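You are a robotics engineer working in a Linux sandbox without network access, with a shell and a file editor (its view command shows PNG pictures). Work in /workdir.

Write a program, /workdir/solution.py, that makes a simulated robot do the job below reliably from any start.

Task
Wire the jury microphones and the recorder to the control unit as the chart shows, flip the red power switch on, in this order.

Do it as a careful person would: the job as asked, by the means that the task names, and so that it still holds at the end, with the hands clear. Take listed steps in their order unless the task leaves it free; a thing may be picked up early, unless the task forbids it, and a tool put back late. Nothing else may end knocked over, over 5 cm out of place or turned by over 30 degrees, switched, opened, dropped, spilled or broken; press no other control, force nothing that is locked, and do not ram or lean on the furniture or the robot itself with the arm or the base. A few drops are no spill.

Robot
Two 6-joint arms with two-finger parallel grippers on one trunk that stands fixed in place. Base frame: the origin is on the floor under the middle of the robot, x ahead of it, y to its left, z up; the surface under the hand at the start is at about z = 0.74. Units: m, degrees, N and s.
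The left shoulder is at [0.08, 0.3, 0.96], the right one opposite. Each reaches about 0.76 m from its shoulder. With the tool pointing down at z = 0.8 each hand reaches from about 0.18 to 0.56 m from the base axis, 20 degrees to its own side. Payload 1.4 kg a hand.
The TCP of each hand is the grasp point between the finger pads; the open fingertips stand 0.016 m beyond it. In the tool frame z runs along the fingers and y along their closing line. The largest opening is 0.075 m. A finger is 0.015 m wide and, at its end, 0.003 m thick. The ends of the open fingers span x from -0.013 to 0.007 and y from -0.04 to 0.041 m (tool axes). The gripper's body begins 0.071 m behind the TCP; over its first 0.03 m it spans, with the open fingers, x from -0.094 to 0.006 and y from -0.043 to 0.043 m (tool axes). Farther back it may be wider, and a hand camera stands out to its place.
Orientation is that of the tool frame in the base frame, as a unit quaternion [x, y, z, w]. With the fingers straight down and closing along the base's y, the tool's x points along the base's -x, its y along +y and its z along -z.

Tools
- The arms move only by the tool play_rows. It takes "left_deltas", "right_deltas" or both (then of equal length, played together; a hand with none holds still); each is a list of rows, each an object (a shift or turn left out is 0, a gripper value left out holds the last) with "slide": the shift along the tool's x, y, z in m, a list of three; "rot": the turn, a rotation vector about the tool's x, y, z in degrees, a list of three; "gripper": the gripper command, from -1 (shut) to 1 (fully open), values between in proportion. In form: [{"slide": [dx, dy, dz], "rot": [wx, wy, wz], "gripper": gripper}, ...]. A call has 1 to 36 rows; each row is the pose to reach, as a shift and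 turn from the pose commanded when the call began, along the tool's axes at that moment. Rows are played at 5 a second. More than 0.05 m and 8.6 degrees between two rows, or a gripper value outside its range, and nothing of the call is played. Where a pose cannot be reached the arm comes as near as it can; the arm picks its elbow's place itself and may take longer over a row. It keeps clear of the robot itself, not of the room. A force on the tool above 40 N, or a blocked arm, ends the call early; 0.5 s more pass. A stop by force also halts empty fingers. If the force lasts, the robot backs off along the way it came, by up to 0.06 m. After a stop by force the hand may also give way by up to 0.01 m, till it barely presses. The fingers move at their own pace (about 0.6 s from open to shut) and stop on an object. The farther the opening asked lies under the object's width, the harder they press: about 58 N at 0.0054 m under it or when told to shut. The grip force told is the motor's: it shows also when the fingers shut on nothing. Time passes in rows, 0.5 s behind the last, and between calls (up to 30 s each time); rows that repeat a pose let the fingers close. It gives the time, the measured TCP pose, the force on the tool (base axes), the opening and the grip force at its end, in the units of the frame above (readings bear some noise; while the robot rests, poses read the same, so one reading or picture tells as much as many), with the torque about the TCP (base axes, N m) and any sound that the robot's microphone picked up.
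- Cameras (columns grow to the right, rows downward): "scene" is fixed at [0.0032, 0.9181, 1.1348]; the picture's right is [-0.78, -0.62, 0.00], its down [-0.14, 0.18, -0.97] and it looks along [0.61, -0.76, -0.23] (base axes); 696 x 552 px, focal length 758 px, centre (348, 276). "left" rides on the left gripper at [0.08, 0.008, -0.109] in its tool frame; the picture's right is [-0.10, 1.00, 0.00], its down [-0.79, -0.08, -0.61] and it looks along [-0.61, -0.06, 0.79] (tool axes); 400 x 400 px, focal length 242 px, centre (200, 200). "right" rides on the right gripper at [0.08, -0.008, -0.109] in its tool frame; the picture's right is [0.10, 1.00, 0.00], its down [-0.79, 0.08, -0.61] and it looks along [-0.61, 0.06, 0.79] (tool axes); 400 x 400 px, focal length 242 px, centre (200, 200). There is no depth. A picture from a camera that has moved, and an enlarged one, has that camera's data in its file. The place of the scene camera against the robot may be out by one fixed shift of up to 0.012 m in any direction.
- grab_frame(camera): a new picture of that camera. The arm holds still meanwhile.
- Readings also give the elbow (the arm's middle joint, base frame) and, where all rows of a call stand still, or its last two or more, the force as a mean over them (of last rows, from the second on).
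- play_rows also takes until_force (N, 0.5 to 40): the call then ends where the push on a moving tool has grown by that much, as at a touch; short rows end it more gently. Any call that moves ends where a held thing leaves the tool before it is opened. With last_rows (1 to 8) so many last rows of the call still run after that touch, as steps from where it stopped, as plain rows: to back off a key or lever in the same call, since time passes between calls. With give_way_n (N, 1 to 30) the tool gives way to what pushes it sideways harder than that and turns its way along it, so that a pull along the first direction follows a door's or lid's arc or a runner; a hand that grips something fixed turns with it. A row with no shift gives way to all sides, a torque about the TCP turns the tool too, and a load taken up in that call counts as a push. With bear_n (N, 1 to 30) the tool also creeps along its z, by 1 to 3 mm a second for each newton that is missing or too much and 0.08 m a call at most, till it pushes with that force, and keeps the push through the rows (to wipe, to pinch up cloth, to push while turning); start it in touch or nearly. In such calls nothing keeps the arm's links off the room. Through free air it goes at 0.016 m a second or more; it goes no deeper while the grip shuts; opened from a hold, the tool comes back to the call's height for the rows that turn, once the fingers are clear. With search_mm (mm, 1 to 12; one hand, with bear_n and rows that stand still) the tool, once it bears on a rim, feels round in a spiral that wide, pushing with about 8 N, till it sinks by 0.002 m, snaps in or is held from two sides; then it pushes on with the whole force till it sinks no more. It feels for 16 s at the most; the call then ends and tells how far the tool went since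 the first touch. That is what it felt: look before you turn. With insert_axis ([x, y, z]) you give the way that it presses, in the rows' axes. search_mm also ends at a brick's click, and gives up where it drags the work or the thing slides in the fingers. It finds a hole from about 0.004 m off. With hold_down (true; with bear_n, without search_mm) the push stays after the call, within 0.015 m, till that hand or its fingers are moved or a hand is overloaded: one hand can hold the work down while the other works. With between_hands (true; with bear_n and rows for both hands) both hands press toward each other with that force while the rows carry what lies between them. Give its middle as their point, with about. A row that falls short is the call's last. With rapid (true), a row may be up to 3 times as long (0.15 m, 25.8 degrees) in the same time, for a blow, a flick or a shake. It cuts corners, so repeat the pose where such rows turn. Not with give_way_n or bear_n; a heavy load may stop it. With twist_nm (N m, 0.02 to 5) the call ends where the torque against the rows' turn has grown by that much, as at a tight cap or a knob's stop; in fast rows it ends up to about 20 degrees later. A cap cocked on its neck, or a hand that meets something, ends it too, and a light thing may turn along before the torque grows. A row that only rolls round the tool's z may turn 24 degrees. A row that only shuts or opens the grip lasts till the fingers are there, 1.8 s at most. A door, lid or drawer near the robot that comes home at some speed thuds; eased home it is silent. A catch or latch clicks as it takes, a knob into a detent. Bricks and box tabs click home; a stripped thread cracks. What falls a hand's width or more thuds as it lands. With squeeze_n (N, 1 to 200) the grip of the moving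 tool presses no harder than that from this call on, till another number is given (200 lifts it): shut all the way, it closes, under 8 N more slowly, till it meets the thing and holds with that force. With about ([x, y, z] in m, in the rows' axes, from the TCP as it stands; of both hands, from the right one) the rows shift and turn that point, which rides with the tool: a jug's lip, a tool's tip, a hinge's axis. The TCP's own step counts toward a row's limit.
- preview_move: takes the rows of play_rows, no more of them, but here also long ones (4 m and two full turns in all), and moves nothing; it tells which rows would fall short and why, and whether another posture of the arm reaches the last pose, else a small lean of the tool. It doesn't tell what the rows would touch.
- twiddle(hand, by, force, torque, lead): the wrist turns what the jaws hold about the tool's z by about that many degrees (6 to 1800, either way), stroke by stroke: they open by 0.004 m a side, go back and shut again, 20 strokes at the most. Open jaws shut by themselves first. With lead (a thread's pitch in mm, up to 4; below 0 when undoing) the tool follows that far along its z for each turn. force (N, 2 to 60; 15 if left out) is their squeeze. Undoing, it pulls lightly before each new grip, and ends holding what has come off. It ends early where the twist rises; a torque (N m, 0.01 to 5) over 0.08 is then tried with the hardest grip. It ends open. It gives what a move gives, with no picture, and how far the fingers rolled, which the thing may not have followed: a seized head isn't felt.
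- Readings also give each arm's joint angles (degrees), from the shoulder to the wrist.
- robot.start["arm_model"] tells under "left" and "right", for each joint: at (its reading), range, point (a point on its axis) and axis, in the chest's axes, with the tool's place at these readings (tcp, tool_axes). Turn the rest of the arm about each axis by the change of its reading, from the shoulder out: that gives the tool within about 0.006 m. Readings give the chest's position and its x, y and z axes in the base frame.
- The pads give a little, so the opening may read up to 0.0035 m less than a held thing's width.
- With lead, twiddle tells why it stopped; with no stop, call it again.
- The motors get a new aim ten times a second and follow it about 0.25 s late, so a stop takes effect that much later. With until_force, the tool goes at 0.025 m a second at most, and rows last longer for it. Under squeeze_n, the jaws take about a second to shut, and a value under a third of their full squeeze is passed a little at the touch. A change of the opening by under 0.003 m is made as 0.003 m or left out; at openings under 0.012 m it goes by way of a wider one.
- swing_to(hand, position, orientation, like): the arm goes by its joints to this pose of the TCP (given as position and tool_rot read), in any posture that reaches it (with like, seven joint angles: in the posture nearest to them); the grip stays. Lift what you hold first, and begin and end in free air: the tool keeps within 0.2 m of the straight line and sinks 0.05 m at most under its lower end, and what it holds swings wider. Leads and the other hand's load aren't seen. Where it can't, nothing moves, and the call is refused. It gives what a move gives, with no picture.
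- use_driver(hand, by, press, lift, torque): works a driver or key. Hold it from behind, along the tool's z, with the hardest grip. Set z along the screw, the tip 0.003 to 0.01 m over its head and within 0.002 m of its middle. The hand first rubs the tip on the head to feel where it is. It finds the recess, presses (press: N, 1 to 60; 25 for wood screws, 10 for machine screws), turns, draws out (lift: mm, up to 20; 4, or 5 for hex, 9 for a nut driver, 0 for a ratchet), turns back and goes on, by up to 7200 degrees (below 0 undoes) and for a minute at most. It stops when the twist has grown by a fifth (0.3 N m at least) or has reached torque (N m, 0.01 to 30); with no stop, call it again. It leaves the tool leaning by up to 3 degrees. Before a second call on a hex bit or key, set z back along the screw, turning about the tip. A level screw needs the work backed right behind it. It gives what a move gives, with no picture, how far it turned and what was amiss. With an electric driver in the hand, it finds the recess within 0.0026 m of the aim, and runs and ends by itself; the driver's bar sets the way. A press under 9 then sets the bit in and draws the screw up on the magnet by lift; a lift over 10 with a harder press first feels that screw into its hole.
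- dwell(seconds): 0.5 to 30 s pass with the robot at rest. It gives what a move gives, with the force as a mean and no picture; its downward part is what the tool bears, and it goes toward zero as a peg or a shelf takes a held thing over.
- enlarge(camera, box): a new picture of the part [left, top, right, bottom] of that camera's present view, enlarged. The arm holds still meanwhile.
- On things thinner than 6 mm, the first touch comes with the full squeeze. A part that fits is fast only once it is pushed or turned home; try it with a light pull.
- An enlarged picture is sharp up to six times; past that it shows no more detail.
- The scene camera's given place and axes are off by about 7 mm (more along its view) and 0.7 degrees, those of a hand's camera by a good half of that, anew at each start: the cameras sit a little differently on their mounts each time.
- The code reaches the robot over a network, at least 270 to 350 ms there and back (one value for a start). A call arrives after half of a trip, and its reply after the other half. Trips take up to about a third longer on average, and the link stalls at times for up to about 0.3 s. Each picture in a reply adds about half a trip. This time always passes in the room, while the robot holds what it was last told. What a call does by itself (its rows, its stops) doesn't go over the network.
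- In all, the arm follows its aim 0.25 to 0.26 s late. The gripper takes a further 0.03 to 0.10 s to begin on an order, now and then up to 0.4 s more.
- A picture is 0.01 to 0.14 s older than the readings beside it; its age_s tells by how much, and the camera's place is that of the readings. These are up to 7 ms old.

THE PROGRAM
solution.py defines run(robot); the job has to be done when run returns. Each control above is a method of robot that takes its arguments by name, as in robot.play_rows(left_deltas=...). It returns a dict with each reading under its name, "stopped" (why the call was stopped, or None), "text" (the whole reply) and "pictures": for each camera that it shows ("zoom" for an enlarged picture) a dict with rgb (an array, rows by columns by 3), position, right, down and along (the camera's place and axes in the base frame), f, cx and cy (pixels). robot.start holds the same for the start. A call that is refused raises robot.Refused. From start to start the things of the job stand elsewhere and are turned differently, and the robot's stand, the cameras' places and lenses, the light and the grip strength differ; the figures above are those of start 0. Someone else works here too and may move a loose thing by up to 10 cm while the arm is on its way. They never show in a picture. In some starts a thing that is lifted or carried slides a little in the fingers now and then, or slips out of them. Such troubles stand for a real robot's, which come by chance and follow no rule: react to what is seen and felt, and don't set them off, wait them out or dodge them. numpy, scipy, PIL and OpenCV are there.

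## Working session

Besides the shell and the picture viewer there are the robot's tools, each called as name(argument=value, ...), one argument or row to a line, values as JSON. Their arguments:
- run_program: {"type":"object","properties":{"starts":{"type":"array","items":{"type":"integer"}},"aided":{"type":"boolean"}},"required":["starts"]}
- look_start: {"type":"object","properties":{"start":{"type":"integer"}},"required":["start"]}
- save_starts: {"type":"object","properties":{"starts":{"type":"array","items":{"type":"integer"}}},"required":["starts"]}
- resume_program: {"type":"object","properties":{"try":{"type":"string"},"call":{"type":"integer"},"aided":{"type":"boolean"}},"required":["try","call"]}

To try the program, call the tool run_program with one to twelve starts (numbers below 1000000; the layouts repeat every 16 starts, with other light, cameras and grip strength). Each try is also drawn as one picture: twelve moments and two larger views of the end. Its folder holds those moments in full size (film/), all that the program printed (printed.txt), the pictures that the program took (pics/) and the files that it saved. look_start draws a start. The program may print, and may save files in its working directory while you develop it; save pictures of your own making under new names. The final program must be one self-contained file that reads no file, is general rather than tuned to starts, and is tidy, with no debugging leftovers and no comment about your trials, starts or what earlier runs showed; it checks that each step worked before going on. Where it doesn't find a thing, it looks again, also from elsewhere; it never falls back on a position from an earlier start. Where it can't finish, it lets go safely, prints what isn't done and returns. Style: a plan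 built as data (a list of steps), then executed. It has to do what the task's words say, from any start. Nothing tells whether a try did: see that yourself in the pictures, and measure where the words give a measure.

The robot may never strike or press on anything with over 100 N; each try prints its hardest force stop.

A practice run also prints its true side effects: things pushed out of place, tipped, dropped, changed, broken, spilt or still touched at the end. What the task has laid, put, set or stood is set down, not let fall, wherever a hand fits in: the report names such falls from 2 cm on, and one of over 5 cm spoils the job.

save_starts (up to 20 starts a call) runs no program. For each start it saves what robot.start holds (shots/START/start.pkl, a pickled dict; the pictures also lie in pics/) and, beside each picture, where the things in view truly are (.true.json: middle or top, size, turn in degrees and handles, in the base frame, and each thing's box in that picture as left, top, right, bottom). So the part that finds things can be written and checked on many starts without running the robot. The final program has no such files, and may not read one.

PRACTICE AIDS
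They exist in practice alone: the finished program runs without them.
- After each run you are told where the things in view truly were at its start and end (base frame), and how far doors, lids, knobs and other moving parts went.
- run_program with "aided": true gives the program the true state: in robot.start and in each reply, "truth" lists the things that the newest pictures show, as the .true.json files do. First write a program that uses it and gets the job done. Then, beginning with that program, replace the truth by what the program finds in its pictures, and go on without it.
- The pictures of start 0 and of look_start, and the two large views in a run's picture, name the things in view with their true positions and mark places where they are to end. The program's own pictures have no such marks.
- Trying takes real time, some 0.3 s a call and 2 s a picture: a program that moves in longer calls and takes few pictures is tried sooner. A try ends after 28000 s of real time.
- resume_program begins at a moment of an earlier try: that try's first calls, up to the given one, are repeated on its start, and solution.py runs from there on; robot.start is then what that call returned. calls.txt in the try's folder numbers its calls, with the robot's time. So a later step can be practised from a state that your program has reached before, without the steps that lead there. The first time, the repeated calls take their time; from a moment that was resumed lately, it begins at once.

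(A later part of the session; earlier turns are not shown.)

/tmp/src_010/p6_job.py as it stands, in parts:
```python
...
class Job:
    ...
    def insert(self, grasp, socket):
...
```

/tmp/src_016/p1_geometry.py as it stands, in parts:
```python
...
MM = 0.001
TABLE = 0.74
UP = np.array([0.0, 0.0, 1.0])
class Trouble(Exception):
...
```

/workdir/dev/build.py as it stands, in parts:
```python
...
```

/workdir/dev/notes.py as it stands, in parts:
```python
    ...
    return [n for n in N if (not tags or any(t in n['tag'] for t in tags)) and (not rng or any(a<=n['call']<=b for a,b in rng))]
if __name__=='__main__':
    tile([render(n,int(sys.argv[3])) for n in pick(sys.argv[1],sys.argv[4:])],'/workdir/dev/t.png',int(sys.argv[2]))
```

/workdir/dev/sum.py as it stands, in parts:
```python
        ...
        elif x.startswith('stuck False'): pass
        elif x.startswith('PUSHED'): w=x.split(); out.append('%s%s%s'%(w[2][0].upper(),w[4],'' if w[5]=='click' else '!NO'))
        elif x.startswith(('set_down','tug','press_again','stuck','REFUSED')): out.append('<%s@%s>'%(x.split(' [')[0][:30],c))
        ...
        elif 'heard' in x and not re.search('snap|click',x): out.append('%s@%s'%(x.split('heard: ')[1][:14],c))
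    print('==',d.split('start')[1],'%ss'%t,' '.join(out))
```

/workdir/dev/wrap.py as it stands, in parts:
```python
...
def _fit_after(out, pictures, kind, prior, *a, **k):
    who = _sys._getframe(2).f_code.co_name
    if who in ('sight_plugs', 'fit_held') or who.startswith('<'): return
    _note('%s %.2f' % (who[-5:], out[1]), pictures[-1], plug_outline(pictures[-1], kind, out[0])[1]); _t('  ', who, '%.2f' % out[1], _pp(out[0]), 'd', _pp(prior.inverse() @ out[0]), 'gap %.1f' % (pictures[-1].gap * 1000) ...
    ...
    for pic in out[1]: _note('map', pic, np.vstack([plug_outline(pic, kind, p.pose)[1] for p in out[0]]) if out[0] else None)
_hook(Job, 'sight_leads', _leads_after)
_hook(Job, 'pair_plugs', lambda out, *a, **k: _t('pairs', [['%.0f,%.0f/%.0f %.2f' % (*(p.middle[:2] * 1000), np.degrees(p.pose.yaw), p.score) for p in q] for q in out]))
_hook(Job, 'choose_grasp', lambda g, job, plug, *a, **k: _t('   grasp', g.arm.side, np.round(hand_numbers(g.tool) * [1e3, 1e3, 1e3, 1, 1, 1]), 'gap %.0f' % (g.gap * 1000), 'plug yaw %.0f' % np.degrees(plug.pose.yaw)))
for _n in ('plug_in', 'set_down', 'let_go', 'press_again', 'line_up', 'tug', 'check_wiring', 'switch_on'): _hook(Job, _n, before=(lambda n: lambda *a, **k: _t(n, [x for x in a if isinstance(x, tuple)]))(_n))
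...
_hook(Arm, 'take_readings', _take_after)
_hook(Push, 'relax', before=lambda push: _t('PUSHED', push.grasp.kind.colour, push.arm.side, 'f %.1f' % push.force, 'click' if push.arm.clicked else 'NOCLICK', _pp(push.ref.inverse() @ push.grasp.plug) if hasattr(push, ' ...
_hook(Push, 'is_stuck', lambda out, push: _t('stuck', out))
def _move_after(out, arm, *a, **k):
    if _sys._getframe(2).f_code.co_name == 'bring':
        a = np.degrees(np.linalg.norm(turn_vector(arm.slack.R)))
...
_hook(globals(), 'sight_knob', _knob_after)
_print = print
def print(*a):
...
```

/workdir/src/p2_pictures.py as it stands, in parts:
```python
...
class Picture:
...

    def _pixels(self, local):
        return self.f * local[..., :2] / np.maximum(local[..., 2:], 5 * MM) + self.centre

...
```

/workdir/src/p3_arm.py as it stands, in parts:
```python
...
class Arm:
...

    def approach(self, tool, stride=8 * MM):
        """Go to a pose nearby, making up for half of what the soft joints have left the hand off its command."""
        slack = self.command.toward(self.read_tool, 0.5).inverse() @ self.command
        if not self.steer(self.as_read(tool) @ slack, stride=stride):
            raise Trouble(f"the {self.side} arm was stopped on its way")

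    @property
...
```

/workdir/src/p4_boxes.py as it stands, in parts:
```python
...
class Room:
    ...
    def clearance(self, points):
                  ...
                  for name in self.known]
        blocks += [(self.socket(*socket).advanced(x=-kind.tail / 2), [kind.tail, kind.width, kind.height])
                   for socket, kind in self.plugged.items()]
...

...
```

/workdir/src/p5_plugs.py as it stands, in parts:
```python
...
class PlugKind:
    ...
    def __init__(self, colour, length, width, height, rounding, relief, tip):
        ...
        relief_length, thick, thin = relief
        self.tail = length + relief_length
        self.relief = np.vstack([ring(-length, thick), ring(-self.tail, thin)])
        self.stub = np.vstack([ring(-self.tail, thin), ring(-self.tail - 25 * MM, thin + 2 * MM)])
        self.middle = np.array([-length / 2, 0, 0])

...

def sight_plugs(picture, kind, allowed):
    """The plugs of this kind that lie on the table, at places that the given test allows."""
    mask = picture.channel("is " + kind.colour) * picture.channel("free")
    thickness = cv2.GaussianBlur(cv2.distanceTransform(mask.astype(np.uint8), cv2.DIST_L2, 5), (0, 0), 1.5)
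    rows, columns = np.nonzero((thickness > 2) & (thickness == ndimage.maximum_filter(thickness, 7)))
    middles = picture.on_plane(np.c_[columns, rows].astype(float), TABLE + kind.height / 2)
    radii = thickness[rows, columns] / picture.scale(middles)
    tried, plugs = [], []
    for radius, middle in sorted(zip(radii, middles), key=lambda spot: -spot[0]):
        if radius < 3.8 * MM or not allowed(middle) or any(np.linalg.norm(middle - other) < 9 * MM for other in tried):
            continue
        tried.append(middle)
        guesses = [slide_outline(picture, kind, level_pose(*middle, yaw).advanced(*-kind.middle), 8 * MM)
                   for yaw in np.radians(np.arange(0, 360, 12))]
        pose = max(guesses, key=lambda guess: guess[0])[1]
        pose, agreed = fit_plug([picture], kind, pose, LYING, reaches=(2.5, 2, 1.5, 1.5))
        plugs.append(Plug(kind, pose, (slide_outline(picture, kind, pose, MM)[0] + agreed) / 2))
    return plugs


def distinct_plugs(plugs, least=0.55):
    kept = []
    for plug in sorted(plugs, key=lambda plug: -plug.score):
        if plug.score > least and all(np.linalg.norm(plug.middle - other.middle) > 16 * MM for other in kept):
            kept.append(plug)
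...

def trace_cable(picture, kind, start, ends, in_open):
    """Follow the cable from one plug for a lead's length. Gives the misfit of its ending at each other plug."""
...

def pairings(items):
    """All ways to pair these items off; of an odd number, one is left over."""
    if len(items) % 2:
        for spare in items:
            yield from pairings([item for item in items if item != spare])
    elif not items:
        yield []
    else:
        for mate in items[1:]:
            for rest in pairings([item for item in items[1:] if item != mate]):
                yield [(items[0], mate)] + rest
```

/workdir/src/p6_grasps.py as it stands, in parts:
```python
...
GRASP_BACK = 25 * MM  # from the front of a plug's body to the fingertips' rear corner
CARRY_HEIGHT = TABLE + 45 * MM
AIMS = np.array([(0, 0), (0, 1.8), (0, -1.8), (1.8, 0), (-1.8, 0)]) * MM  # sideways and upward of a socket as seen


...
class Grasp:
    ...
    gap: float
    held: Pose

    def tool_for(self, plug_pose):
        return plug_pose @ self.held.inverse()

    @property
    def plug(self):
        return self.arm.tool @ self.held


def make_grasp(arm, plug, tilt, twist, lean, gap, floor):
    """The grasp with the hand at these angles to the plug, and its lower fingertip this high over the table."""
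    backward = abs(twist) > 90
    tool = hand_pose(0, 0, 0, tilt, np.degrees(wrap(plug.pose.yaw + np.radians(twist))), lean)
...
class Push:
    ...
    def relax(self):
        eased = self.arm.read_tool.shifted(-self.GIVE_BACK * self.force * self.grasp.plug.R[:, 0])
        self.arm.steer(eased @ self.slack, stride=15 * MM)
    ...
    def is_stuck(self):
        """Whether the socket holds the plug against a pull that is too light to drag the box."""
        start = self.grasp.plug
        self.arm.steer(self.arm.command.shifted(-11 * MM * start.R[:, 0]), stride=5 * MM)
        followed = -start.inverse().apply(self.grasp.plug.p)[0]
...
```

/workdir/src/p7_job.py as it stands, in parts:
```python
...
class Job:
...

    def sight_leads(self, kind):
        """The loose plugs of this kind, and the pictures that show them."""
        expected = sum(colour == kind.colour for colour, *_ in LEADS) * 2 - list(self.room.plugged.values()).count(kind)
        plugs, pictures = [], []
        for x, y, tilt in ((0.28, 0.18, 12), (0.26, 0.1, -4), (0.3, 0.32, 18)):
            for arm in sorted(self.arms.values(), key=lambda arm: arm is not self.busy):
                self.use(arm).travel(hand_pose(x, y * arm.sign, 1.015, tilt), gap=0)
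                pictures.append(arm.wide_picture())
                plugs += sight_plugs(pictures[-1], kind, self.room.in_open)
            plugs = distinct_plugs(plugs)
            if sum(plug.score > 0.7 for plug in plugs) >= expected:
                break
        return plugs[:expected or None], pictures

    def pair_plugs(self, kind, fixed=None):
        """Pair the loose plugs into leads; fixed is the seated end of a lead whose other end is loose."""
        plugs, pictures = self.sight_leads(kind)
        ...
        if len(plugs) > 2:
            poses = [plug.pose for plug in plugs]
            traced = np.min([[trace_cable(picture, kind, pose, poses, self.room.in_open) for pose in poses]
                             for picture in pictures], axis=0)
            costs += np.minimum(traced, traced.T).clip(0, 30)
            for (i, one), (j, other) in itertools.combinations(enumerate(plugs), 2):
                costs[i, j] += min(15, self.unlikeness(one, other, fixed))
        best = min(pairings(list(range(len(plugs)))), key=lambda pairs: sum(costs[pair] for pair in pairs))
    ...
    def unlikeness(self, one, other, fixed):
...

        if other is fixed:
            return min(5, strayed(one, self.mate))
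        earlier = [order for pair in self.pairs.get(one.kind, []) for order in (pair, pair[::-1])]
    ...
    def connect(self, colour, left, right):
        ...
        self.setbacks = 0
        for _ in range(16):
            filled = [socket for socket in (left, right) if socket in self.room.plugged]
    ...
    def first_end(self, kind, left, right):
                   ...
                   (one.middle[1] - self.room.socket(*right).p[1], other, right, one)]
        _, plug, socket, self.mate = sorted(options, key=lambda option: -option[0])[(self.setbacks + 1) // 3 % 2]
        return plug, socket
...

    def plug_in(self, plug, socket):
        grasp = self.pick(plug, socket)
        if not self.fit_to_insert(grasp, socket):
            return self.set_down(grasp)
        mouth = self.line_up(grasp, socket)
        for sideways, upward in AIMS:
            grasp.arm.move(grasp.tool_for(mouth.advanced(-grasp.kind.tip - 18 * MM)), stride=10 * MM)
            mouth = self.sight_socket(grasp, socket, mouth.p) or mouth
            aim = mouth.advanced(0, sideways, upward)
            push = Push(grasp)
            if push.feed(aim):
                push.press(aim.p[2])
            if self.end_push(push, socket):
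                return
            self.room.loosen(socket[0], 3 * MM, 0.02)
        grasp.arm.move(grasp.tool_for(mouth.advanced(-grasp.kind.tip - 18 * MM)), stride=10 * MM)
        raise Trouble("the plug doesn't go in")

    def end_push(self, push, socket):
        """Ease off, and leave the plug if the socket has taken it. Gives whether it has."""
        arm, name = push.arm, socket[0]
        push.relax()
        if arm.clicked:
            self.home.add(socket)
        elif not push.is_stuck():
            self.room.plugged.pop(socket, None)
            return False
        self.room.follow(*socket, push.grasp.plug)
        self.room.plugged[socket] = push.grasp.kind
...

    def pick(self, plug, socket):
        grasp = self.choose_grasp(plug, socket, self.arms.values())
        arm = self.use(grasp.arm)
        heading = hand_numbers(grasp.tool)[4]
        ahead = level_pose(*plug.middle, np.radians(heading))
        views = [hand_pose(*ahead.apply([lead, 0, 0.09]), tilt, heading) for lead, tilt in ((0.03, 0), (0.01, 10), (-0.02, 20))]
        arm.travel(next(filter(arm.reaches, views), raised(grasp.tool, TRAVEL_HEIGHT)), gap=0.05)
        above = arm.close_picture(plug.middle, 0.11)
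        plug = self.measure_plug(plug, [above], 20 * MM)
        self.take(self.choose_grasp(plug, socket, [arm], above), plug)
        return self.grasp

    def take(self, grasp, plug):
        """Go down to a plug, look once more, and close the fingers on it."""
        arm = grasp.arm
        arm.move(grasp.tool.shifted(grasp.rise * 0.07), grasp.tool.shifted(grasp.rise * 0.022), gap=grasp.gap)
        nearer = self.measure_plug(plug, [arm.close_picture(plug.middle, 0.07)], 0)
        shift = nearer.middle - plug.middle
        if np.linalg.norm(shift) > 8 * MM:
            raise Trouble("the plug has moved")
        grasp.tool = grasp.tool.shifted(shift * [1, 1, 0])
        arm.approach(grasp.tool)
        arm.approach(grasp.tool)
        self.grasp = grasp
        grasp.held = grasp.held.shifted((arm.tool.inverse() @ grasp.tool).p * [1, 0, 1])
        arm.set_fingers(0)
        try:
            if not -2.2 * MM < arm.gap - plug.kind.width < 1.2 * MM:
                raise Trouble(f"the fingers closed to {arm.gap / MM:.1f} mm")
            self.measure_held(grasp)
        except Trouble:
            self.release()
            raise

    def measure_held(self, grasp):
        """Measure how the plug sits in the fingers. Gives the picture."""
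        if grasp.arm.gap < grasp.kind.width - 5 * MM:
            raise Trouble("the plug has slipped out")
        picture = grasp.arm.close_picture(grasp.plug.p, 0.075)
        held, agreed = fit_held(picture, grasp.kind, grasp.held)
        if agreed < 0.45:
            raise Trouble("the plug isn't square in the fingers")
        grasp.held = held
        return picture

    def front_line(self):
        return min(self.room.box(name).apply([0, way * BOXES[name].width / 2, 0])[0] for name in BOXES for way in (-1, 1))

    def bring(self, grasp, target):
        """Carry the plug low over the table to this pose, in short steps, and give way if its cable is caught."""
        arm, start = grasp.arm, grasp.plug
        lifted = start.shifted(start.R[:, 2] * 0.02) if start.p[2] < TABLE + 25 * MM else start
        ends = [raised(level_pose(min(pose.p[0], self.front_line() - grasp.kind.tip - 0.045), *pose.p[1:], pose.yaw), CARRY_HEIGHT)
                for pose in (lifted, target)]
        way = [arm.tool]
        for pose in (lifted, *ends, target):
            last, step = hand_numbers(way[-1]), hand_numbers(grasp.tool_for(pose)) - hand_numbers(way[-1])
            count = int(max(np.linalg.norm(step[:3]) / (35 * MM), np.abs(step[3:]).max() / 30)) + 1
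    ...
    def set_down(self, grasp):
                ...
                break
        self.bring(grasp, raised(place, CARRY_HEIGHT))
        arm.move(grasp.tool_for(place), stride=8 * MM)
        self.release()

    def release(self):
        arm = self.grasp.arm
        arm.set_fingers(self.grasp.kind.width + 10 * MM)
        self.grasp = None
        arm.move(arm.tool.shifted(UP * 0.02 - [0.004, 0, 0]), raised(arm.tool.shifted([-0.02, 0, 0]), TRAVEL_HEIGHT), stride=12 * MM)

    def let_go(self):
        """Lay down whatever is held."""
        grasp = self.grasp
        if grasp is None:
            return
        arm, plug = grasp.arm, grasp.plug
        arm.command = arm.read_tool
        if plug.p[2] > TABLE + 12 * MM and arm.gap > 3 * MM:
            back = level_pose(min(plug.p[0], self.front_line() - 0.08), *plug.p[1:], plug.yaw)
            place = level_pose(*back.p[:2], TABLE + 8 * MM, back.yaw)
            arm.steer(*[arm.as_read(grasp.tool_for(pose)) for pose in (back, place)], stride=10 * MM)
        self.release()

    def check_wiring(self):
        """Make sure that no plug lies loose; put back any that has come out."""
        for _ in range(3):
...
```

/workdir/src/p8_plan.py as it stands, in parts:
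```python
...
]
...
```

View /workdir/dev/t.png

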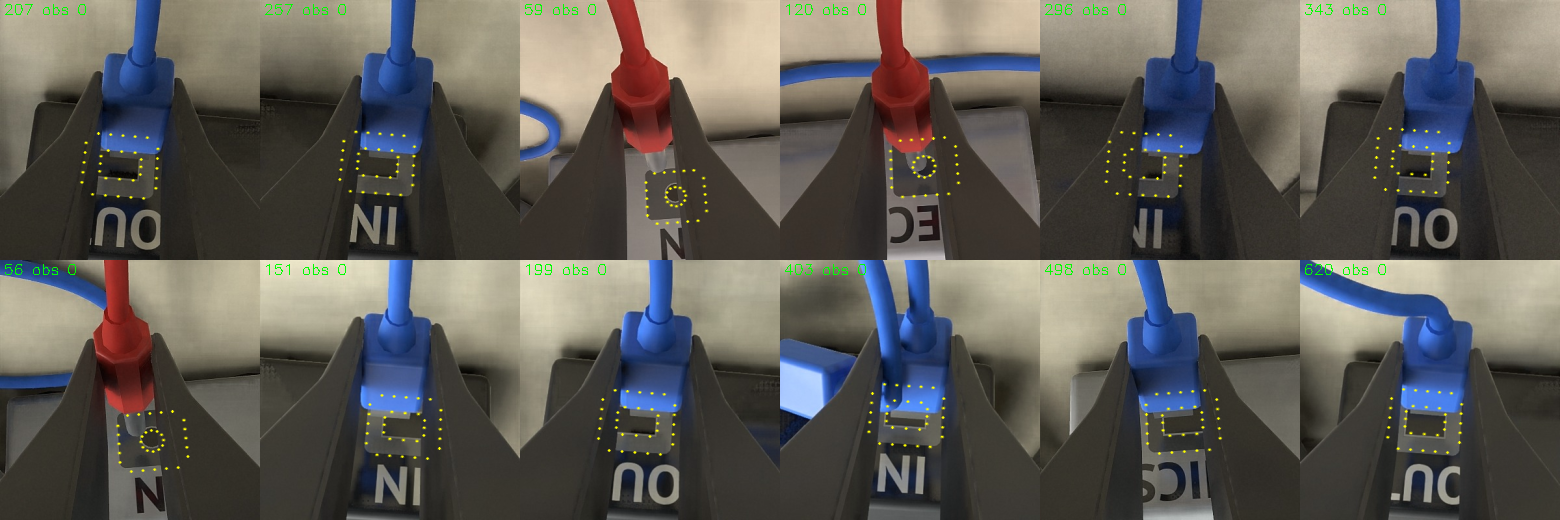

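```bash
cd /workdir; export OMP_NUM_THREADS=1 OPENBLAS_NUM_THREADS=1; cp -r src /tmp/src_018
python - <<'E'
import sys; sys.path.insert(0,'dev')
from ed import F
f=F(2)
f.r('''            else:
                leads =''','''            elif name == "is lead":
                image = np.maximum(self.channel("is blue"), self.channel("is red")) * self.channel("free")
            else:
                leads =''')
f.r('''    def _pixels(self, local):''','''    def mark_plugs(self, point):
        """Make the channel "is plug": the parts of leads near this point that are thicker than a cable."""
        size = 2 * int(3.9 * MM * self.scale(point)) + 1
        disc = cv2.getStructuringElement(cv2.MORPH_ELLIPSE, (size, size))
        self._channels["is plug"] = cv2.morphologyEx(self.channel("is lead"), cv2.MORPH_OPEN, disc)

    def _pixels(self, local):''')
f=F(3)
f.r('''    def approach(self, tool, stride=8 * MM):
        """Go to a pose nearby, making up for half of what the soft joints have left the hand off its command."""
        slack = self.command.toward(self.read_tool, 0.5).inverse() @ self.command
        if not self.steer(self.as_read(tool) @ slack, stride=stride):
            raise Trouble(f"the {self.side} arm was stopped on its way")
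''','''    def approach(self, *tools, stride=8 * MM):
        """Go through poses nearby, making up for half of what the soft joints have left the hand off its command."""
        slack = self.command.toward(self.read_tool, 0.5).inverse() @ self.command
        if not self.steer(*[self.as_read(tool) @ slack for tool in tools], stride=stride):
            raise Trouble(f"the {self.side} arm was stopped on its way")

    def land(self, *tools):
        """Go through these poses, and come down gently on the last."""
        self.approach(*[tool.shifted(UP * 4 * MM) for tool in tools])
        self.approach(tools[-1], stride=1.5 * MM)

    def haul(self, *tools):
        """Take a lead through these poses in short steps, and give way if it is caught."""
        way, loaded = [self.tool], self.gap
        for tool in tools:
            last, step = hand_numbers(way[-1]), hand_numbers(tool) - hand_numbers(way[-1])
            count = int(max(np.linalg.norm(step[:3]) / (12 * MM), np.abs(step[3:]).max() / 10)) + 1
            way += [hand_pose(*(last + step * (k + 1) / count)) for k in range(count)]
        done, strain = 0, 0.0
        while done < len(way) - 1:
            ahead = way[done + 1:done + (4 if strain < 2.5 else 2)]
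            self.move(*ahead, stride=15 * MM)
            done += len(ahead)
            strain = np.degrees(np.linalg.norm(turn_vector(self.slack.R)))
            if self.gap < 0.6 * loaded:
                raise Trouble("the lead has slipped out of the fingers")
            if strain > 6:
                self.move(*way[max(0, done - 4):done][::-1], stride=15 * MM)
                raise Trouble("the cable is caught")
''')
f=F(4)
f.r('''        blocks += [(self.socket(*socket).advanced(x=-kind.tail / 2), [kind.tail, kind.width, kind.height])''',
'''        blocks += [(self.socket(*socket).advanced(x=-kind.stiff / 2), [kind.stiff, kind.width + 4 * MM, kind.height])''')
f=F(5)
f.r('''        self.tail = length + relief_length
''','''        self.tail = length + relief_length
        self.stiff = self.tail + 12 * MM
''')
f.d('sight_plugs','''
def sight_plugs(picture, kind, allowed):
    """The plugs of this kind that lie on the table, at places that the given test allows."""
    mask = (picture.channel("is " + kind.colour) * picture.channel("free")).astype(np.uint8)
    tried, plugs = [], []
    for _ in range(2):
        thickness = cv2.GaussianBlur(cv2.distanceTransform(mask, cv2.DIST_L2, 5), (0, 0), 1.5)
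        rows, columns = np.nonzero((thickness > 2) & (thickness == ndimage.maximum_filter(thickness, 7)))
        middles = picture.on_plane(np.c_[columns, rows].astype(float), TABLE + kind.height / 2)
        radii = thickness[rows, columns] / picture.scale(middles)
        for radius, middle in sorted(zip(radii, middles), key=lambda spot: -spot[0]):
            if radius < 3.8 * MM or not allowed(middle) or any(np.linalg.norm(middle - spot) < 7 * MM for spot in tried):
                continue
            tried.append(middle)
            guesses = [slide_outline(picture, kind, level_pose(*middle, yaw).advanced(*-kind.middle), 10 * MM)
                       for yaw in np.radians(np.arange(0, 360, 12))]
            pose = max(guesses, key=lambda guess: guess[0])[1]
            pose, agreed = fit_plug([picture], kind, pose, LYING, reaches=(2.5, 2, 1.5, 1.5))
            plugs.append(Plug(kind, pose, (slide_outline(picture, kind, pose, MM)[0] + agreed) / 2))
            cv2.fillConvexPoly(mask, np.round(hull_of(picture, pose.apply(kind.body))[1]).astype(np.int32), 0)
    return plugs
''')
f.r('least=0.55):','least=0.5):')
f.r('other.middle) > 16 * MM for','other.middle) > 13 * MM for')
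f.d('trace_cable','''
def cable_start(picture, plug):
    """Where a plug's cable leaves it and its heading there, as complex numbers in the table's plane."""
    points = plug.pose.apply(plug.kind.stub[[0, 16]] * [1, 0, 0])
    here, beyond = picture.on_plane(picture.project(points), CABLE_HEIGHT)
    return complex(*here[:2]), complex(*unit(beyond - here)[:2])


def on_table(places):
    return np.stack([places.real, places.imag, np.full(places.shape, CABLE_HEIGHT)], -1)


def follow_cable(picture, plug, in_open, distance):
    """Follow a plug's cable by a beam search. For each stride, gives the length and the paths with their costs, best first."""
    def miss(places):
        points = on_table(places)
        pixels = picture.project(points)
        other = picture.read("is red" if plug.kind.colour == "blue" else "is blue", pixels)
        shown = picture.read("free", pixels) * (1 - other) * in_open(points)
        return (1 - picture.read("is " + plug.kind.colour, pixels)) * (0.3 + 0.7 * shown)

    bends = np.radians([-36, -22, -12, -5, 0, 5, 12, 22, 36])
    place, heading = cable_start(picture, plug)
    paths = (place + 1j * heading * np.arange(-1, 2) * MM)[:, None] + [-STRIDE * heading, 0]
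    costs = np.zeros(3)
    for length in np.arange(STRIDE, distance, STRIDE):
        steps = np.diff(paths[:, -2:]) * np.exp(1j * bends)
        places = paths[:, -1:] + steps
        costs = costs[:, None] + 2.5 * bends ** 2 + miss(places) + miss(places - steps / 2)
        order = np.argsort(costs, axis=None)
        cells = np.round(places / (2.5 * MM)) + 1e4 * np.round(np.angle(steps) / 0.2)
        keep = order[np.sort(np.unique(cells.ravel()[order], return_index=True)[1])[:1500]]
        paths, costs = np.c_[paths[keep // len(bends)], places.ravel()[keep]], costs.ravel()[keep]
        yield length, paths, costs


def trace_cable(picture, plug, ends, in_open):
    """How badly a lead's length of cable from one plug fits to ending at each of the others."""
    goals, goal_headings = np.array([cable_start(picture, end) for end in ends]).T[:, :, None]
    best = np.full(len(ends), np.inf)
    for length, paths, costs in follow_cable(picture, plug, in_open, 1.25 * CABLE):
        places, headings = paths[:, -1], (paths[:, -1] - paths[:, -2]) / STRIDE
        arrival = (np.abs(places - goals) / (4 * MM)) ** 2 + (np.abs(headings + goal_headings) / 0.5) ** 2
        best = np.minimum(best, (costs + arrival).min(1) + ((length - CABLE) / (18 * MM)) ** 2)
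    return best
''')
f.r('''def cable_start(''','''CABLE_HEIGHT = TABLE + 3 * MM
STRIDE = 6 * MM


def cable_start(''')
f.d('pairings','''
def pairings(items):
    """All ways to pair these items off; of an odd number, one is paired with itself."""
    if len(items) % 2:
        for spare in items:
            for rest in pairings([item for item in items if item != spare]):
                yield [(spare, spare)] + rest
    elif not items:
        yield []
    else:
        for mate in items[1:]:
            for rest in pairings([item for item in items[1:] if item != mate]):
                yield [(items[0], mate)] + rest
''')
f=F(6)
f.r('''    held: Pose

    def tool_for''','''    held: Pose
    run_in: float = 0.0  # how far ahead of the grasp the fingers come down, to slide in beneath a crossing cable
    run_out: float = 0.0  # how far the plug is drawn back before it is lifted

    @property
    def heading(self):
        return level_pose(0, 0, 0, np.radians(hand_numbers(self.tool)[4])).R[:, 0]

    @property
    def start(self):
        return self.tool.shifted(self.run_in * self.heading)

    def tool_for''')
f.d('clutter','''
def lanes(corner, heading, along, across):
    """A grid of points on either side of a line through this corner, as [side, along, across]."""
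    frame = level_pose(*corner, np.arctan2(heading[1], heading[0]))
    return frame.apply([[[(x, side * y, 0) for y in across] for x in along] for side in (-1, 1)])


def clutter(picture, plug, grasp):
    """The share of the table under the closing fingers that cables cover, and whether another plug is in their way."""
    own = hull_of(picture, plug.pose.apply(np.vstack([plug.kind.body, plug.kind.relief])))[1]
    corner = grasp.tool.apply(FINGERTIP)
    margin = 2 * MM * picture.scale(corner)
    across = np.linspace(plug.kind.width / 2 + 3 * MM, grasp.gap / 2 + 3 * MM, 6)
    shares = []
    for name, height, run in (("is lead", 4 * MM, 0), ("is plug", 9 * MM, grasp.run_in)):
        along = np.arange(min(run, 0) - 6 * MM, max(run, 0) + 11 * MM, 2 * MM)
        pixels = picture.project(lanes([*corner[:2], TABLE + height], grasp.heading, along, across)).reshape(-1, 2)
        apart = [cv2.pointPolygonTest(own, tuple(map(float, pixel)), True) < -margin for pixel in pixels]
        shares.append(picture.read(name, pixels) * apart)
    return shares[0].mean(), shares[1].sum() > 2


def crossings(picture, plug):
    """The places along a plug's axis where another cable comes up to it; none unless it does so on both sides."""
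    along = np.arange(-plug.kind.tail - 4 * MM, plug.kind.tip + 12 * MM, 1.5 * MM)
    across = plug.kind.width / 2 + np.array([5, 7, 9]) * MM
    points = lanes(plug.pose.p + UP * 6 * MM, plug.pose.R[:, 0], along, across)
    cable = picture.sample("is lead", points) > picture.sample("is plug", points) + 0.5
    hits = ndimage.maximum_filter1d(cable, 3, axis=1).all(2)
    return along[hits.any(0) & hits.any(1).all()]


def cable_grips(picture, plug, in_open):
    """Places to pinch a plug's cable, as (cost, point, heading toward the plug): in the clear, beyond what crosses it."""
    *_, (_, paths, _) = follow_cable(picture, plug, in_open, 0.11)
    points = on_table(paths[0, 1:])
    headings = -unit(np.gradient(points, axis=0))
    beside = [picture.sample("is lead", lanes(point, heading, np.arange(-12, 13, 2) * MM, np.arange(6, 13, 2) * MM))
              for point, heading in zip(points, headings)]
    crossed = np.array([sides.max((1, 2)).min() > 0.5 for sides in beside]) & (np.arange(len(points)) < 11)
    shown = ndimage.uniform_filter1d(picture.sample("is " + plug.kind.colour, points), 3)
    return [(k / 5 + 40 * beside[k].mean() + 3 * crossed[k:].any(), points[k], headings[k])
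            for k in range(2, len(points) - 1) if shown[k] > 0.8]


def trailed(middle, grip, shift):
    """Where a plug ends up when its cable is drawn from this point by this shift."""
    leash = np.linalg.norm(middle - grip)
    for share in np.linspace(0, 1, 12):
        middle = grip + share * shift + leash * unit(middle - grip - share * shift)
    return middle


def overhead(point, heading, lead=0.0):
    """Poses from which a hand's camera looks steeply down on a point, the steepest first."""
    frame = level_pose(*point, np.radians(heading))
    return [hand_pose(*frame.apply([lead + ahead, 0, 0.09]), tilt, heading) for ahead, tilt in ((0.03, 0), (0.01, 10), (-0.02, 20))]
''')
f=F(7)
f.d('sight_leads','''
    def sight_leads(self, kind):
        """The loose plugs of this kind, and the pictures that show them."""
        expected = sum(colour == kind.colour for colour, *_ in LEADS) * 2 - list(self.room.plugged.values()).count(kind)
        plugs, pictures = [], []
        for back, y, z in ((0.255, 0.18, 1.0), (0.21, 0.06, 0.95), (0.25, 0.32, 0.96)):
            for arm in sorted(self.arms.values(), key=lambda arm: arm is not self.busy):
                views = [hand_pose(self.front_line() - back, y * arm.sign, z, tilt) for tilt in (12, 18, 24)]
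                for _ in itertools.islice(self.use(arm).visit(views, 0), 1):
                    pictures.append(arm.wide_picture())
                    plugs += sight_plugs(pictures[-1], kind, self.room.in_open)
            plugs = distinct_plugs(plugs)
            if sum(plug.score > 0.7 for plug in plugs) >= expected:
                break
        return plugs[:expected or None], pictures
''')
f.r('''            poses = [plug.pose for plug in plugs]
            traced = np.min([[trace_cable(picture, kind, pose, poses, self.room.in_open) for pose in poses]
                             for picture in pictures], axis=0)
            costs += np.minimum(traced, traced.T).clip(0, 30)
            for (i, one), (j, other) in itertools.combinations(enumerate(plugs), 2):
                costs[i, j] += min(15, self.unlikeness(one, other, fixed))''','''            traced = np.min([[trace_cable(picture, plug, plugs, self.room.in_open) for plug in plugs]
                             for picture in pictures], axis=0)
            for (i, one), (j, other) in itertools.combinations(enumerate(plugs), 2):
                costs[i, j] = min(30, traced[i, j], traced[j, i]) + min(15, self.unlikeness(one, other, fixed))''')
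f.r('for _ in range(16):','for _ in range(20):')
f.r('[(self.setbacks + 1) // 3 % 2]','[self.setbacks // 4 % 2]')
f.r('''            if other is fixed:
                self.mate = plug''','''            if other is fixed and plug is not fixed:
                self.mate = plug''')
f.d('plug_in','''
    def plug_in(self, plug, socket):
        grasp = self.pick(plug, socket) if self.setbacks % 4 != 2 else None
        if grasp is None:
            self.tug(plug)
            raise Trouble("the plug had to be drawn into the open")
        if not self.fit_to_insert(grasp, socket):
            return self.set_down(grasp)
        mouth = self.line_up(grasp, socket)
        for sideways, upward in AIMS:
            aim = mouth.advanced(0, sideways, upward)
            grasp.arm.approach(grasp.tool_for(aim.advanced(-grasp.kind.tip - 16 * MM)))
            push = Push(grasp)
            if push.feed(aim) or push.is_stuck():
                push.press(aim.p[2])
                if self.end_push(push, socket):
                    return
            self.room.loosen(socket[0], 3 * MM, 0.02)
            grasp.arm.move(grasp.tool_for(mouth.advanced(-grasp.kind.tip - 0.04)), stride=10 * MM)
            mouth = self.sight_socket(grasp, socket, mouth.p) or mouth
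        raise Trouble("the plug doesn't go in")
''')
f.r('''        push.relax()
        if arm.clicked:
            self.home.add(socket)
        elif not push.is_stuck():
            self.room.plugged.pop(socket, None)
            return False
''','''        if not (arm.clicked or push.is_stuck()):
            self.room.plugged.pop(socket, None)
            return False
        push.relax()
        if arm.clicked:
            self.home.add(socket)
''')
f.d('choose_grasp','''
    def whim(self):
        """A random cost that lets other options have their chance after setbacks."""
        return self.dice.random() * min(self.setbacks, 3)

    def choose_grasp(self, plug, socket, arms, picture=None):
        """The handiest grasp that keeps clear of the boxes and, with a picture, of other leads; None if there is none."""
        options = []
        for arm, tilt, twist, cant in itertools.product(
                arms, (GRASP_TILT, 15, 0), (0, -10, 10, -20, 20, 180, 165, 195), (0, -9, 9, -20, 20)):
            cost = ((GRASP_TILT - tilt) / 15 + min(abs(twist), abs(twist - 180)) / 8 + (cant / 9) ** 2 + self.whim()
                    + 10 * (tilt < GRASP_TILT or abs(twist) > 90) - 3 * arm.sign * self.room.socket(*socket).p[1])
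            roll = np.clip(plug.roll, -35, 35) * (abs(plug.roll) > 6)
            options.append((cost, arm, tilt, twist, cant + (roll if abs(twist) < 90 else -roll)))
        crossed = crossings(picture, plug) if picture else []
        best, least = None, np.inf
        for cost, arm, tilt, twist, lean in sorted(options, key=lambda option: option[0]):
            if cost >= least:
                break
            grasp = make_grasp(arm, plug, tilt, twist, lean, plug.kind.width + 14 * MM, 1.5 * MM)
            if not arm.reaches(grasp.tool):
                continue
            if tilt == GRASP_TILT and abs(twist) < 90 and not self.fit_to_insert(grasp, socket):
                cost += 10
            for play, floor in itertools.product(np.array([14, 10, 7]) * MM, (1.5 * MM, 5 * MM)):
                sweep = plug.kind.length * abs(np.sin(np.radians(twist))) / 2
                grasp = make_grasp(arm, plug, tilt, twist, lean, plug.kind.width + play + sweep, floor)
                extra = self.grasp_cost(grasp, plug, socket, picture, crossed, floor > 2 * MM)
                total = cost + extra + (14 * MM - play) / (7 * MM) + self.whim()
                if total < least:
                    best, least = grasp, total
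        return best

    def grasp_cost(self, grasp, plug, socket, picture, crossed, high):
        """How tight a grasp is among the things around. Where a cable crosses the plug, this also sets its run-in."""
        runs = [(0.0, 0.0, 4 * (len(crossed) > 0))]
        if len(crossed) and abs(wrap(np.radians(hand_numbers(grasp.tool)[4]) - plug.pose.yaw)) < 0.1:
            onward = plug.pose.inverse().apply(self.room.socket(*socket).advanced(-0.07).p)[0] > -0.03
            runs += [(max(0.0, crossed.max() + GRASP_BACK + 22 * MM), 0.0, 2 * (not onward)),
                     (min(0.0, crossed.min() + GRASP_BACK - 22 * MM), plug.kind.tip + 10 * MM - crossed.min(), 2 * onward)]
        points = grasp.tool.apply(hand_points(grasp.arm, grasp.gap))
        for grasp.run_in, grasp.run_out, cost in sorted(runs, key=lambda run: run[2]):
            shifts = np.outer([0, grasp.run_in / 2, grasp.run_in, -grasp.run_out], grasp.heading)
            room = self.room.clearance((points + shifts[:, None]).reshape(-1, 3))
            covered, blocked = clutter(picture, plug, grasp) if picture else (0, False)
            if room > 1.5 * MM and not blocked:
                return cost + 4 * max(0, 1 - room / (8 * MM)) + (2 + 5 * covered if high else min(60 * covered, 8))
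        return np.inf
''')
f.d('pick','''
    def pick(self, plug, socket):
        """Take a loose plug. Gives the grasp, or None if the fingers have no room there."""
        grasp = self.choose_grasp(plug, socket, self.arms.values())
        if grasp is None:
            return None
        arm = self.use(grasp.arm)
        views = overhead(plug.middle, hand_numbers(grasp.tool)[4])
        arm.travel(next(filter(arm.reaches, views), raised(grasp.tool, TRAVEL_HEIGHT)), gap=0.05)
        above = arm.close_picture(plug.middle, 0.12)
        above.mark_plugs(plug.middle)
        plug = self.measure_plug(plug, [above], 20 * MM)
        if plug.middle[2] > TABLE + 16 * MM and self.room.clearance(plug.middle[None]) < 15 * MM:
            raise Trouble("that plug is in a socket already")
        grasp = self.choose_grasp(plug, socket, [arm], above)
        if grasp:
            self.take(grasp, plug)
        return grasp
''')
f.d('take','''
    def take(self, grasp, plug):
        """Go down to a plug, look once more, and close the fingers on it."""
        arm, hover = grasp.arm, grasp.rise * (0.034 if grasp.run_in else 0.022)
        arm.move(grasp.tool.shifted(grasp.rise * 0.07), grasp.tool.shifted(hover), gap=grasp.gap)
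        nearer = self.measure_plug(plug, [arm.close_picture(plug.middle, 0.07)], 0)
        shift = nearer.middle - plug.middle
        if np.linalg.norm(shift) > 8 * MM:
            raise Trouble("the plug has moved")
        grasp.tool = grasp.tool.shifted(shift * [1, 1, 0])
        if grasp.run_in:
            arm.approach(grasp.start.shifted(hover), grasp.start.shifted(grasp.rise * 0.016))
        arm.land(grasp.start, grasp.tool)
        self.grasp = grasp
        grasp.held = grasp.held.shifted((arm.tool.inverse() @ grasp.tool).p * [1, 0, 1])
        arm.set_fingers(0)
        try:
            if not -2.2 * MM < arm.gap - plug.kind.width < 1.2 * MM:
                raise Trouble(f"the fingers closed to {arm.gap / MM:.1f} mm")
            self.measure_held(grasp)
        except Trouble:
            self.release()
            raise
        if grasp.run_out:
            arm.haul(arm.tool.shifted(UP * 4 * MM - grasp.run_out * grasp.heading))

    def tug(self, plug):
        """Pinch the cable behind a plug that is hard to get at, and draw the plug into the open."""
        spot = plug.pose.apply([-0.06, 0, 0])
        arm, yaw = self.arm_for(spot), np.degrees(plug.pose.yaw)
        views = [view for heading in (yaw, yaw / 2, 0) for view in overhead(spot, heading, -0.015)]
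        for _ in itertools.islice(arm.visit(views, 0.05), 2):
            picture = arm.close_picture(spot, 0.2)
            seen = self.measure_plug(plug, [picture], 20 * MM)
            pinches = sorted(self.pinches(arm, picture, seen), key=lambda pinch: pinch[0])
            pinch = next((pinch for pinch in pinches if arm.reaches(pinch[1])), None)
            if pinch:
                break
        else:
            raise Trouble("no way to get at the plug or its cable")
        _, tool, point, heading = pinch
        shift = self.way_out(arm, tool, seen.middle, point, heading)
        arm.move(tool.shifted(UP * 0.07), tool.shifted(UP * 0.02), gap=PINCH_GAP)
        arm.land(tool)
        arm.set_fingers(0)
        try:
            if not 0.4 * MM < arm.gap < 6 * MM:
                raise Trouble("the fingers missed the cable")
            arm.haul(tool.shifted(UP * 0.008 + shift / 6), tool.shifted(UP * 0.012 + shift))
        finally:
            arm.set_fingers(PINCH_GAP)

    def pinches(self, arm, picture, plug):
        """Hand poses that pinch this plug's cable clear of the boxes, as (cost, pose, point, heading)."""
        for (cost, point, heading), tilt, lean, way in itertools.product(
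                cable_grips(picture, plug, self.room.in_open), (8, 22), (0, -18, 18), (1, -1)):
            tool = hand_pose(0, 0, 0, tilt, np.degrees(np.arctan2(way * heading[1], way * heading[0])), lean)
            tool = tool.shifted(point - 4 * MM * way * heading - tool.apply(FINGERTIP))
            points = tool.apply(hand_points(arm, PINCH_GAP))
            sink = points[:, 2].min() - TABLE - 0.3 * MM
            if self.room.clearance(points - UP * sink) > 3 * MM:
                yield cost + tilt / 15 + abs(lean) / 6 + self.whim(), tool.shifted(-UP * sink), point, heading

    def way_out(self, arm, tool, middle, point, heading):
        """How to shift a pinched cable so that its plug comes to lie clear of the boxes and their cables."""
        options = []
        points = tool.apply(hand_points(arm, PINCH_GAP))
        for angle, length in itertools.product(np.radians(np.arange(-100, 101, 20)), (0.05, 0.075, 0.1)):
            shift = -length * turn(UP * angle) @ heading
            end = trailed(middle, point, shift)
            free = min(self.room.clearance(points + share * shift) for share in (0.3, 0.6, 1))
            if free > 3 * MM and arm.reaches(tool.shifted(shift)):
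                cables = [self.room.socket(*socket).inverse().apply(end)[1] for socket in self.room.plugged]
                off_band = [abs(self.front_line() - 0.125 - x) for x in (end[0], (point + shift)[0] + 0.02)]
                options.append((np.clip(1 - np.abs(cables) / 0.05, 0, 1).sum() * 4 + (max(off_band) / 0.05) ** 2
                                + abs(angle) / 2 + 10 * length + self.whim() / 2, shift))
        if not options:
            raise Trouble("no room to draw the plug out")
        return min(options, key=lambda option: option[0])[1]
''')
f.d('bring','''
    def bring(self, grasp, target):
        """Carry the plug low over the table to this pose."""
        start = grasp.plug
        lifted = start.shifted(grasp.rise * 0.02) if start.p[2] < TABLE + 25 * MM else start
        line = self.front_line() - grasp.kind.tip - 0.045
        ends = [raised(level_pose(min(pose.p[0], line), *pose.p[1:], pose.yaw), CARRY_HEIGHT) for pose in (lifted, target)]
        grasp.arm.haul(*map(grasp.tool_for, (lifted, *ends, target)))
''')
f.r('''            mouth = self.sight_socket(grasp, socket, mouth.p)
            if mouth:
                return mouth
            self.room.loosen(socket[0], 4 * MM, 0.03)''','''            seen = self.sight_socket(grasp, socket, mouth.p)
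            if seen and (offset or np.linalg.norm(seen.p - mouth.p) > 4 * MM):
                grasp.arm.move(grasp.tool_for(seen.advanced(-grasp.kind.tip - 0.04)), stride=10 * MM)
                return self.sight_socket(grasp, socket, seen.p) or seen
            if seen:
                return seen
            self.room.loosen(socket[0], 4 * MM, 0.03)''')
f.r('''        self.bring(grasp, raised(place, CARRY_HEIGHT))
        arm.move(grasp.tool_for(place), stride=8 * MM)
        self.release()
''','''        self.bring(grasp, raised(place, CARRY_HEIGHT))
        arm.land(grasp.resting(place))
        self.release()
''')
f.d('release','''
    def release(self):
        self.grasp.arm.set_fingers(self.grasp.kind.width + 10 * MM)
        self.grasp = None
        self.withdraw()

    def withdraw(self):
        """Lift the open hand straight away from the table."""
        arm = self.busy
        if arm and arm.tool.p[2] < TRAVEL_HEIGHT - 0.02:
            arm.command = arm.read_tool
            arm.steer(arm.read_tool.shifted([-0.004, 0, 0.02]), raised(arm.read_tool.shifted([-0.02, 0, 0]), TRAVEL_HEIGHT),
                      stride=12 * MM)
''')
f.d('let_go','''
    def let_go(self):
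        """Lay down whatever is held, and lift the hand clear."""
        grasp = self.grasp
        if grasp is None:
            return self.withdraw()
        arm, plug = grasp.arm, grasp.plug
        arm.command = arm.read_tool
        if plug.p[2] > TABLE + 14 * MM and arm.gap > 3 * MM:
            back = level_pose(min(plug.p[0], self.front_line() - 0.08), *plug.p[1:], plug.yaw)
            rest = grasp.resting(back)
            if arm.steer(arm.as_read(grasp.tool_for(back)), arm.as_read(rest.shifted(UP * 8 * MM)), stride=10 * MM):
                arm.steer(arm.as_read(rest), stride=2 * MM)
        self.release()
''')
f=F(6)
f.r('''        return plug_pose @ self.held.inverse()
''','''        return plug_pose @ self.held.inverse()

    def resting(self, plug_pose):
        """The tool's pose for laying the plug down below this pose, with room for the fingers to open."""
        tool = self.tool_for(plug_pose)
        points = np.vstack([plug_pose.apply(self.kind.body), tool.apply(hand_points(self.arm, self.kind.width + 10 * MM))])
        return tool.shifted(UP * (TABLE + 2.5 * MM - points[:, 2].min()))
''')
f.r('''CARRY_HEIGHT = TABLE + 45 * MM
''','''CARRY_HEIGHT = TABLE + 45 * MM
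PINCH_GAP = 15 * MM
''')
f.r('''        start = self.grasp.plug
        self.arm.steer(self.arm.command.shifted''','''        self.relax()
        start = self.grasp.plug
        self.arm.steer(self.arm.command.shifted''')
f.r('''        eased = self''','''        if not self.force:
            return
        eased = self''')
s=open('dev/wrap.py').read()
s=s.replace("_hook(Job, 'choose_grasp', lambda g, job, plug, *a, **k: _t(","_hook(Job, 'choose_grasp', lambda g, job, plug, *a, **k: _t('   grasp None') if g is None else _t(")
s=s.replace("'plug yaw %.0f' % np.degrees(plug.pose.yaw)))","'plug yaw %.0f' % np.degrees(plug.pose.yaw), 'RUN %.0f %.0f' % (g.run_in * 1000, g.run_out * 1000) if g.run_in or g.run_out else ''))")
s=s.replace("== 'bring'","== 'haul'")
s=s.replace("_hook(Push, 'relax', before=lambda push: _t(","_hook(Push, 'relax', before=lambda push: push.force and _t(")
s=s.replace("_print = print","""_hook(globals(), 'cable_grips', lambda out, pic, *a: (_note('grips', pic, pic.project(np.array([g[1] for g in out])) if out else None), _t('   grips', np.round([g[0] for g in out], 1))))
_hook(Job, 'way_out', lambda out, job, arm, tool, *a: _t('   pull', np.round(hand_numbers(tool) * [1e3, 1e3, 1e3, 1, 1, 1]), np.round(out * 1000)))
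_print = print""")
open('dev/wrap.py','w').write(s)
s=open('dev/sum.py').read()
s=s.replace("        elif x.startswith('PUSHED')","        elif x.startswith('   grasp') and 'RUN' in x: out.append('run'+x.split('RUN ')[1].replace(' ','/'))\n        elif x.startswith('PUSHED')")
s=s.replace("    print('==',","    if len(out)>75: out=out[:75]+['...']+out[-3:]\n    print('==',")
open('dev/sum.py','w').write(s)
E
python dev/build.py dev/wrap.py
cat > dev/capture.py <<'E'
"""capture(run, calls) -> pictures + job state, rebuilt with the present source."""
from replay import *
import numpy as np, copy
def capture(run,upto):
    f='/workdir/dev/cap_%s_%d.pkl'%(run.replace(':','_'),upto)
    if os.path.exists(f): return pickle.load(open(f,'rb'))
    S=[]
    def hooks(G,R):
        def dump(p): return dict(rgb=p.rgb.astype(np.uint8),f=p.f,centre=p.centre,gap=p.gap,side=p.arm.side,mount=(p.arm.mount.R,p.arm.mount.p),pose=(p.pose.R,p.pose.p))
        def room(j): return dict(state=j.room.state.copy(),plugged={k:v.colour for k,v in j.room.plugged.items()})
        J=G['Job']; sl,mp=J.sight_leads,J.measure_plug
        def a(j,kind):
            o=sl(j,kind); S.append(dict(tag='map',call=R.n,colour=kind.colour,pics=[dump(p) for p in o[1]],plugs=[(p.pose.R,p.pose.p,p.score) for p in o[0]],**room(j))); return o
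        def b(j,plug,pics,reach):
            S.append(dict(tag='above' if reach else 'near',call=R.n,colour=plug.kind.colour,pics=[dump(p) for p in pics],plugs=[(plug.pose.R,plug.pose.p,plug.score)],**room(j))); return mp(j,plug,pics,reach)
        J.sight_leads,J.measure_plug=a,b
    replay(run,hooks,upto); pickle.dump(S,open(f,'wb')); return S
def rebuild(G,run,s):
    class Rb: start=load.cache.setdefault(run,None) or load(run)['start']
    load.cache[run]=Rb.start
    job=G['Job'](Rb); r=job.room; r.state=s['state']; r.known=set(G['BOXES']); r.plugged={k:G['PLUGS'][v] for k,v in s['plugged'].items()}
    for side,a in job.arms.items(): a.errors=r.state[r.index[side]]
    P=G['Pose']; pics=[]
    for d in s['pics']:
        p=object.__new__(G['Picture']); p.rgb=d['rgb'].astype(np.float32); p.f=d['f']; p.centre=d['centre']; p.gap=d['gap']; p.arm=job.arms[d['side']]; p.arm.mount=P(*d['mount']); p.pose=P(*d['pose']); p._channels={}; pics.append(p)
    return job,pics,[G['Plug'](G['PLUGS'][s['colour']],P(R,p),sc) for R,p,sc in s['plugs']]
load.cache={}
if __name__=='__main__':
    for a in sys.argv[1:]: r,u=a.rsplit(':',1); print(a,len(capture(r,int(u))))
E
cd dev; (python capture.py 18:20:260 18:32:400 &  python capture.py 18:29:290 18:17:350; wait)
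```

```text
2006 lines
18:29:290 18
18:17:350 21
18:20:260 14
18:32:400 24
```

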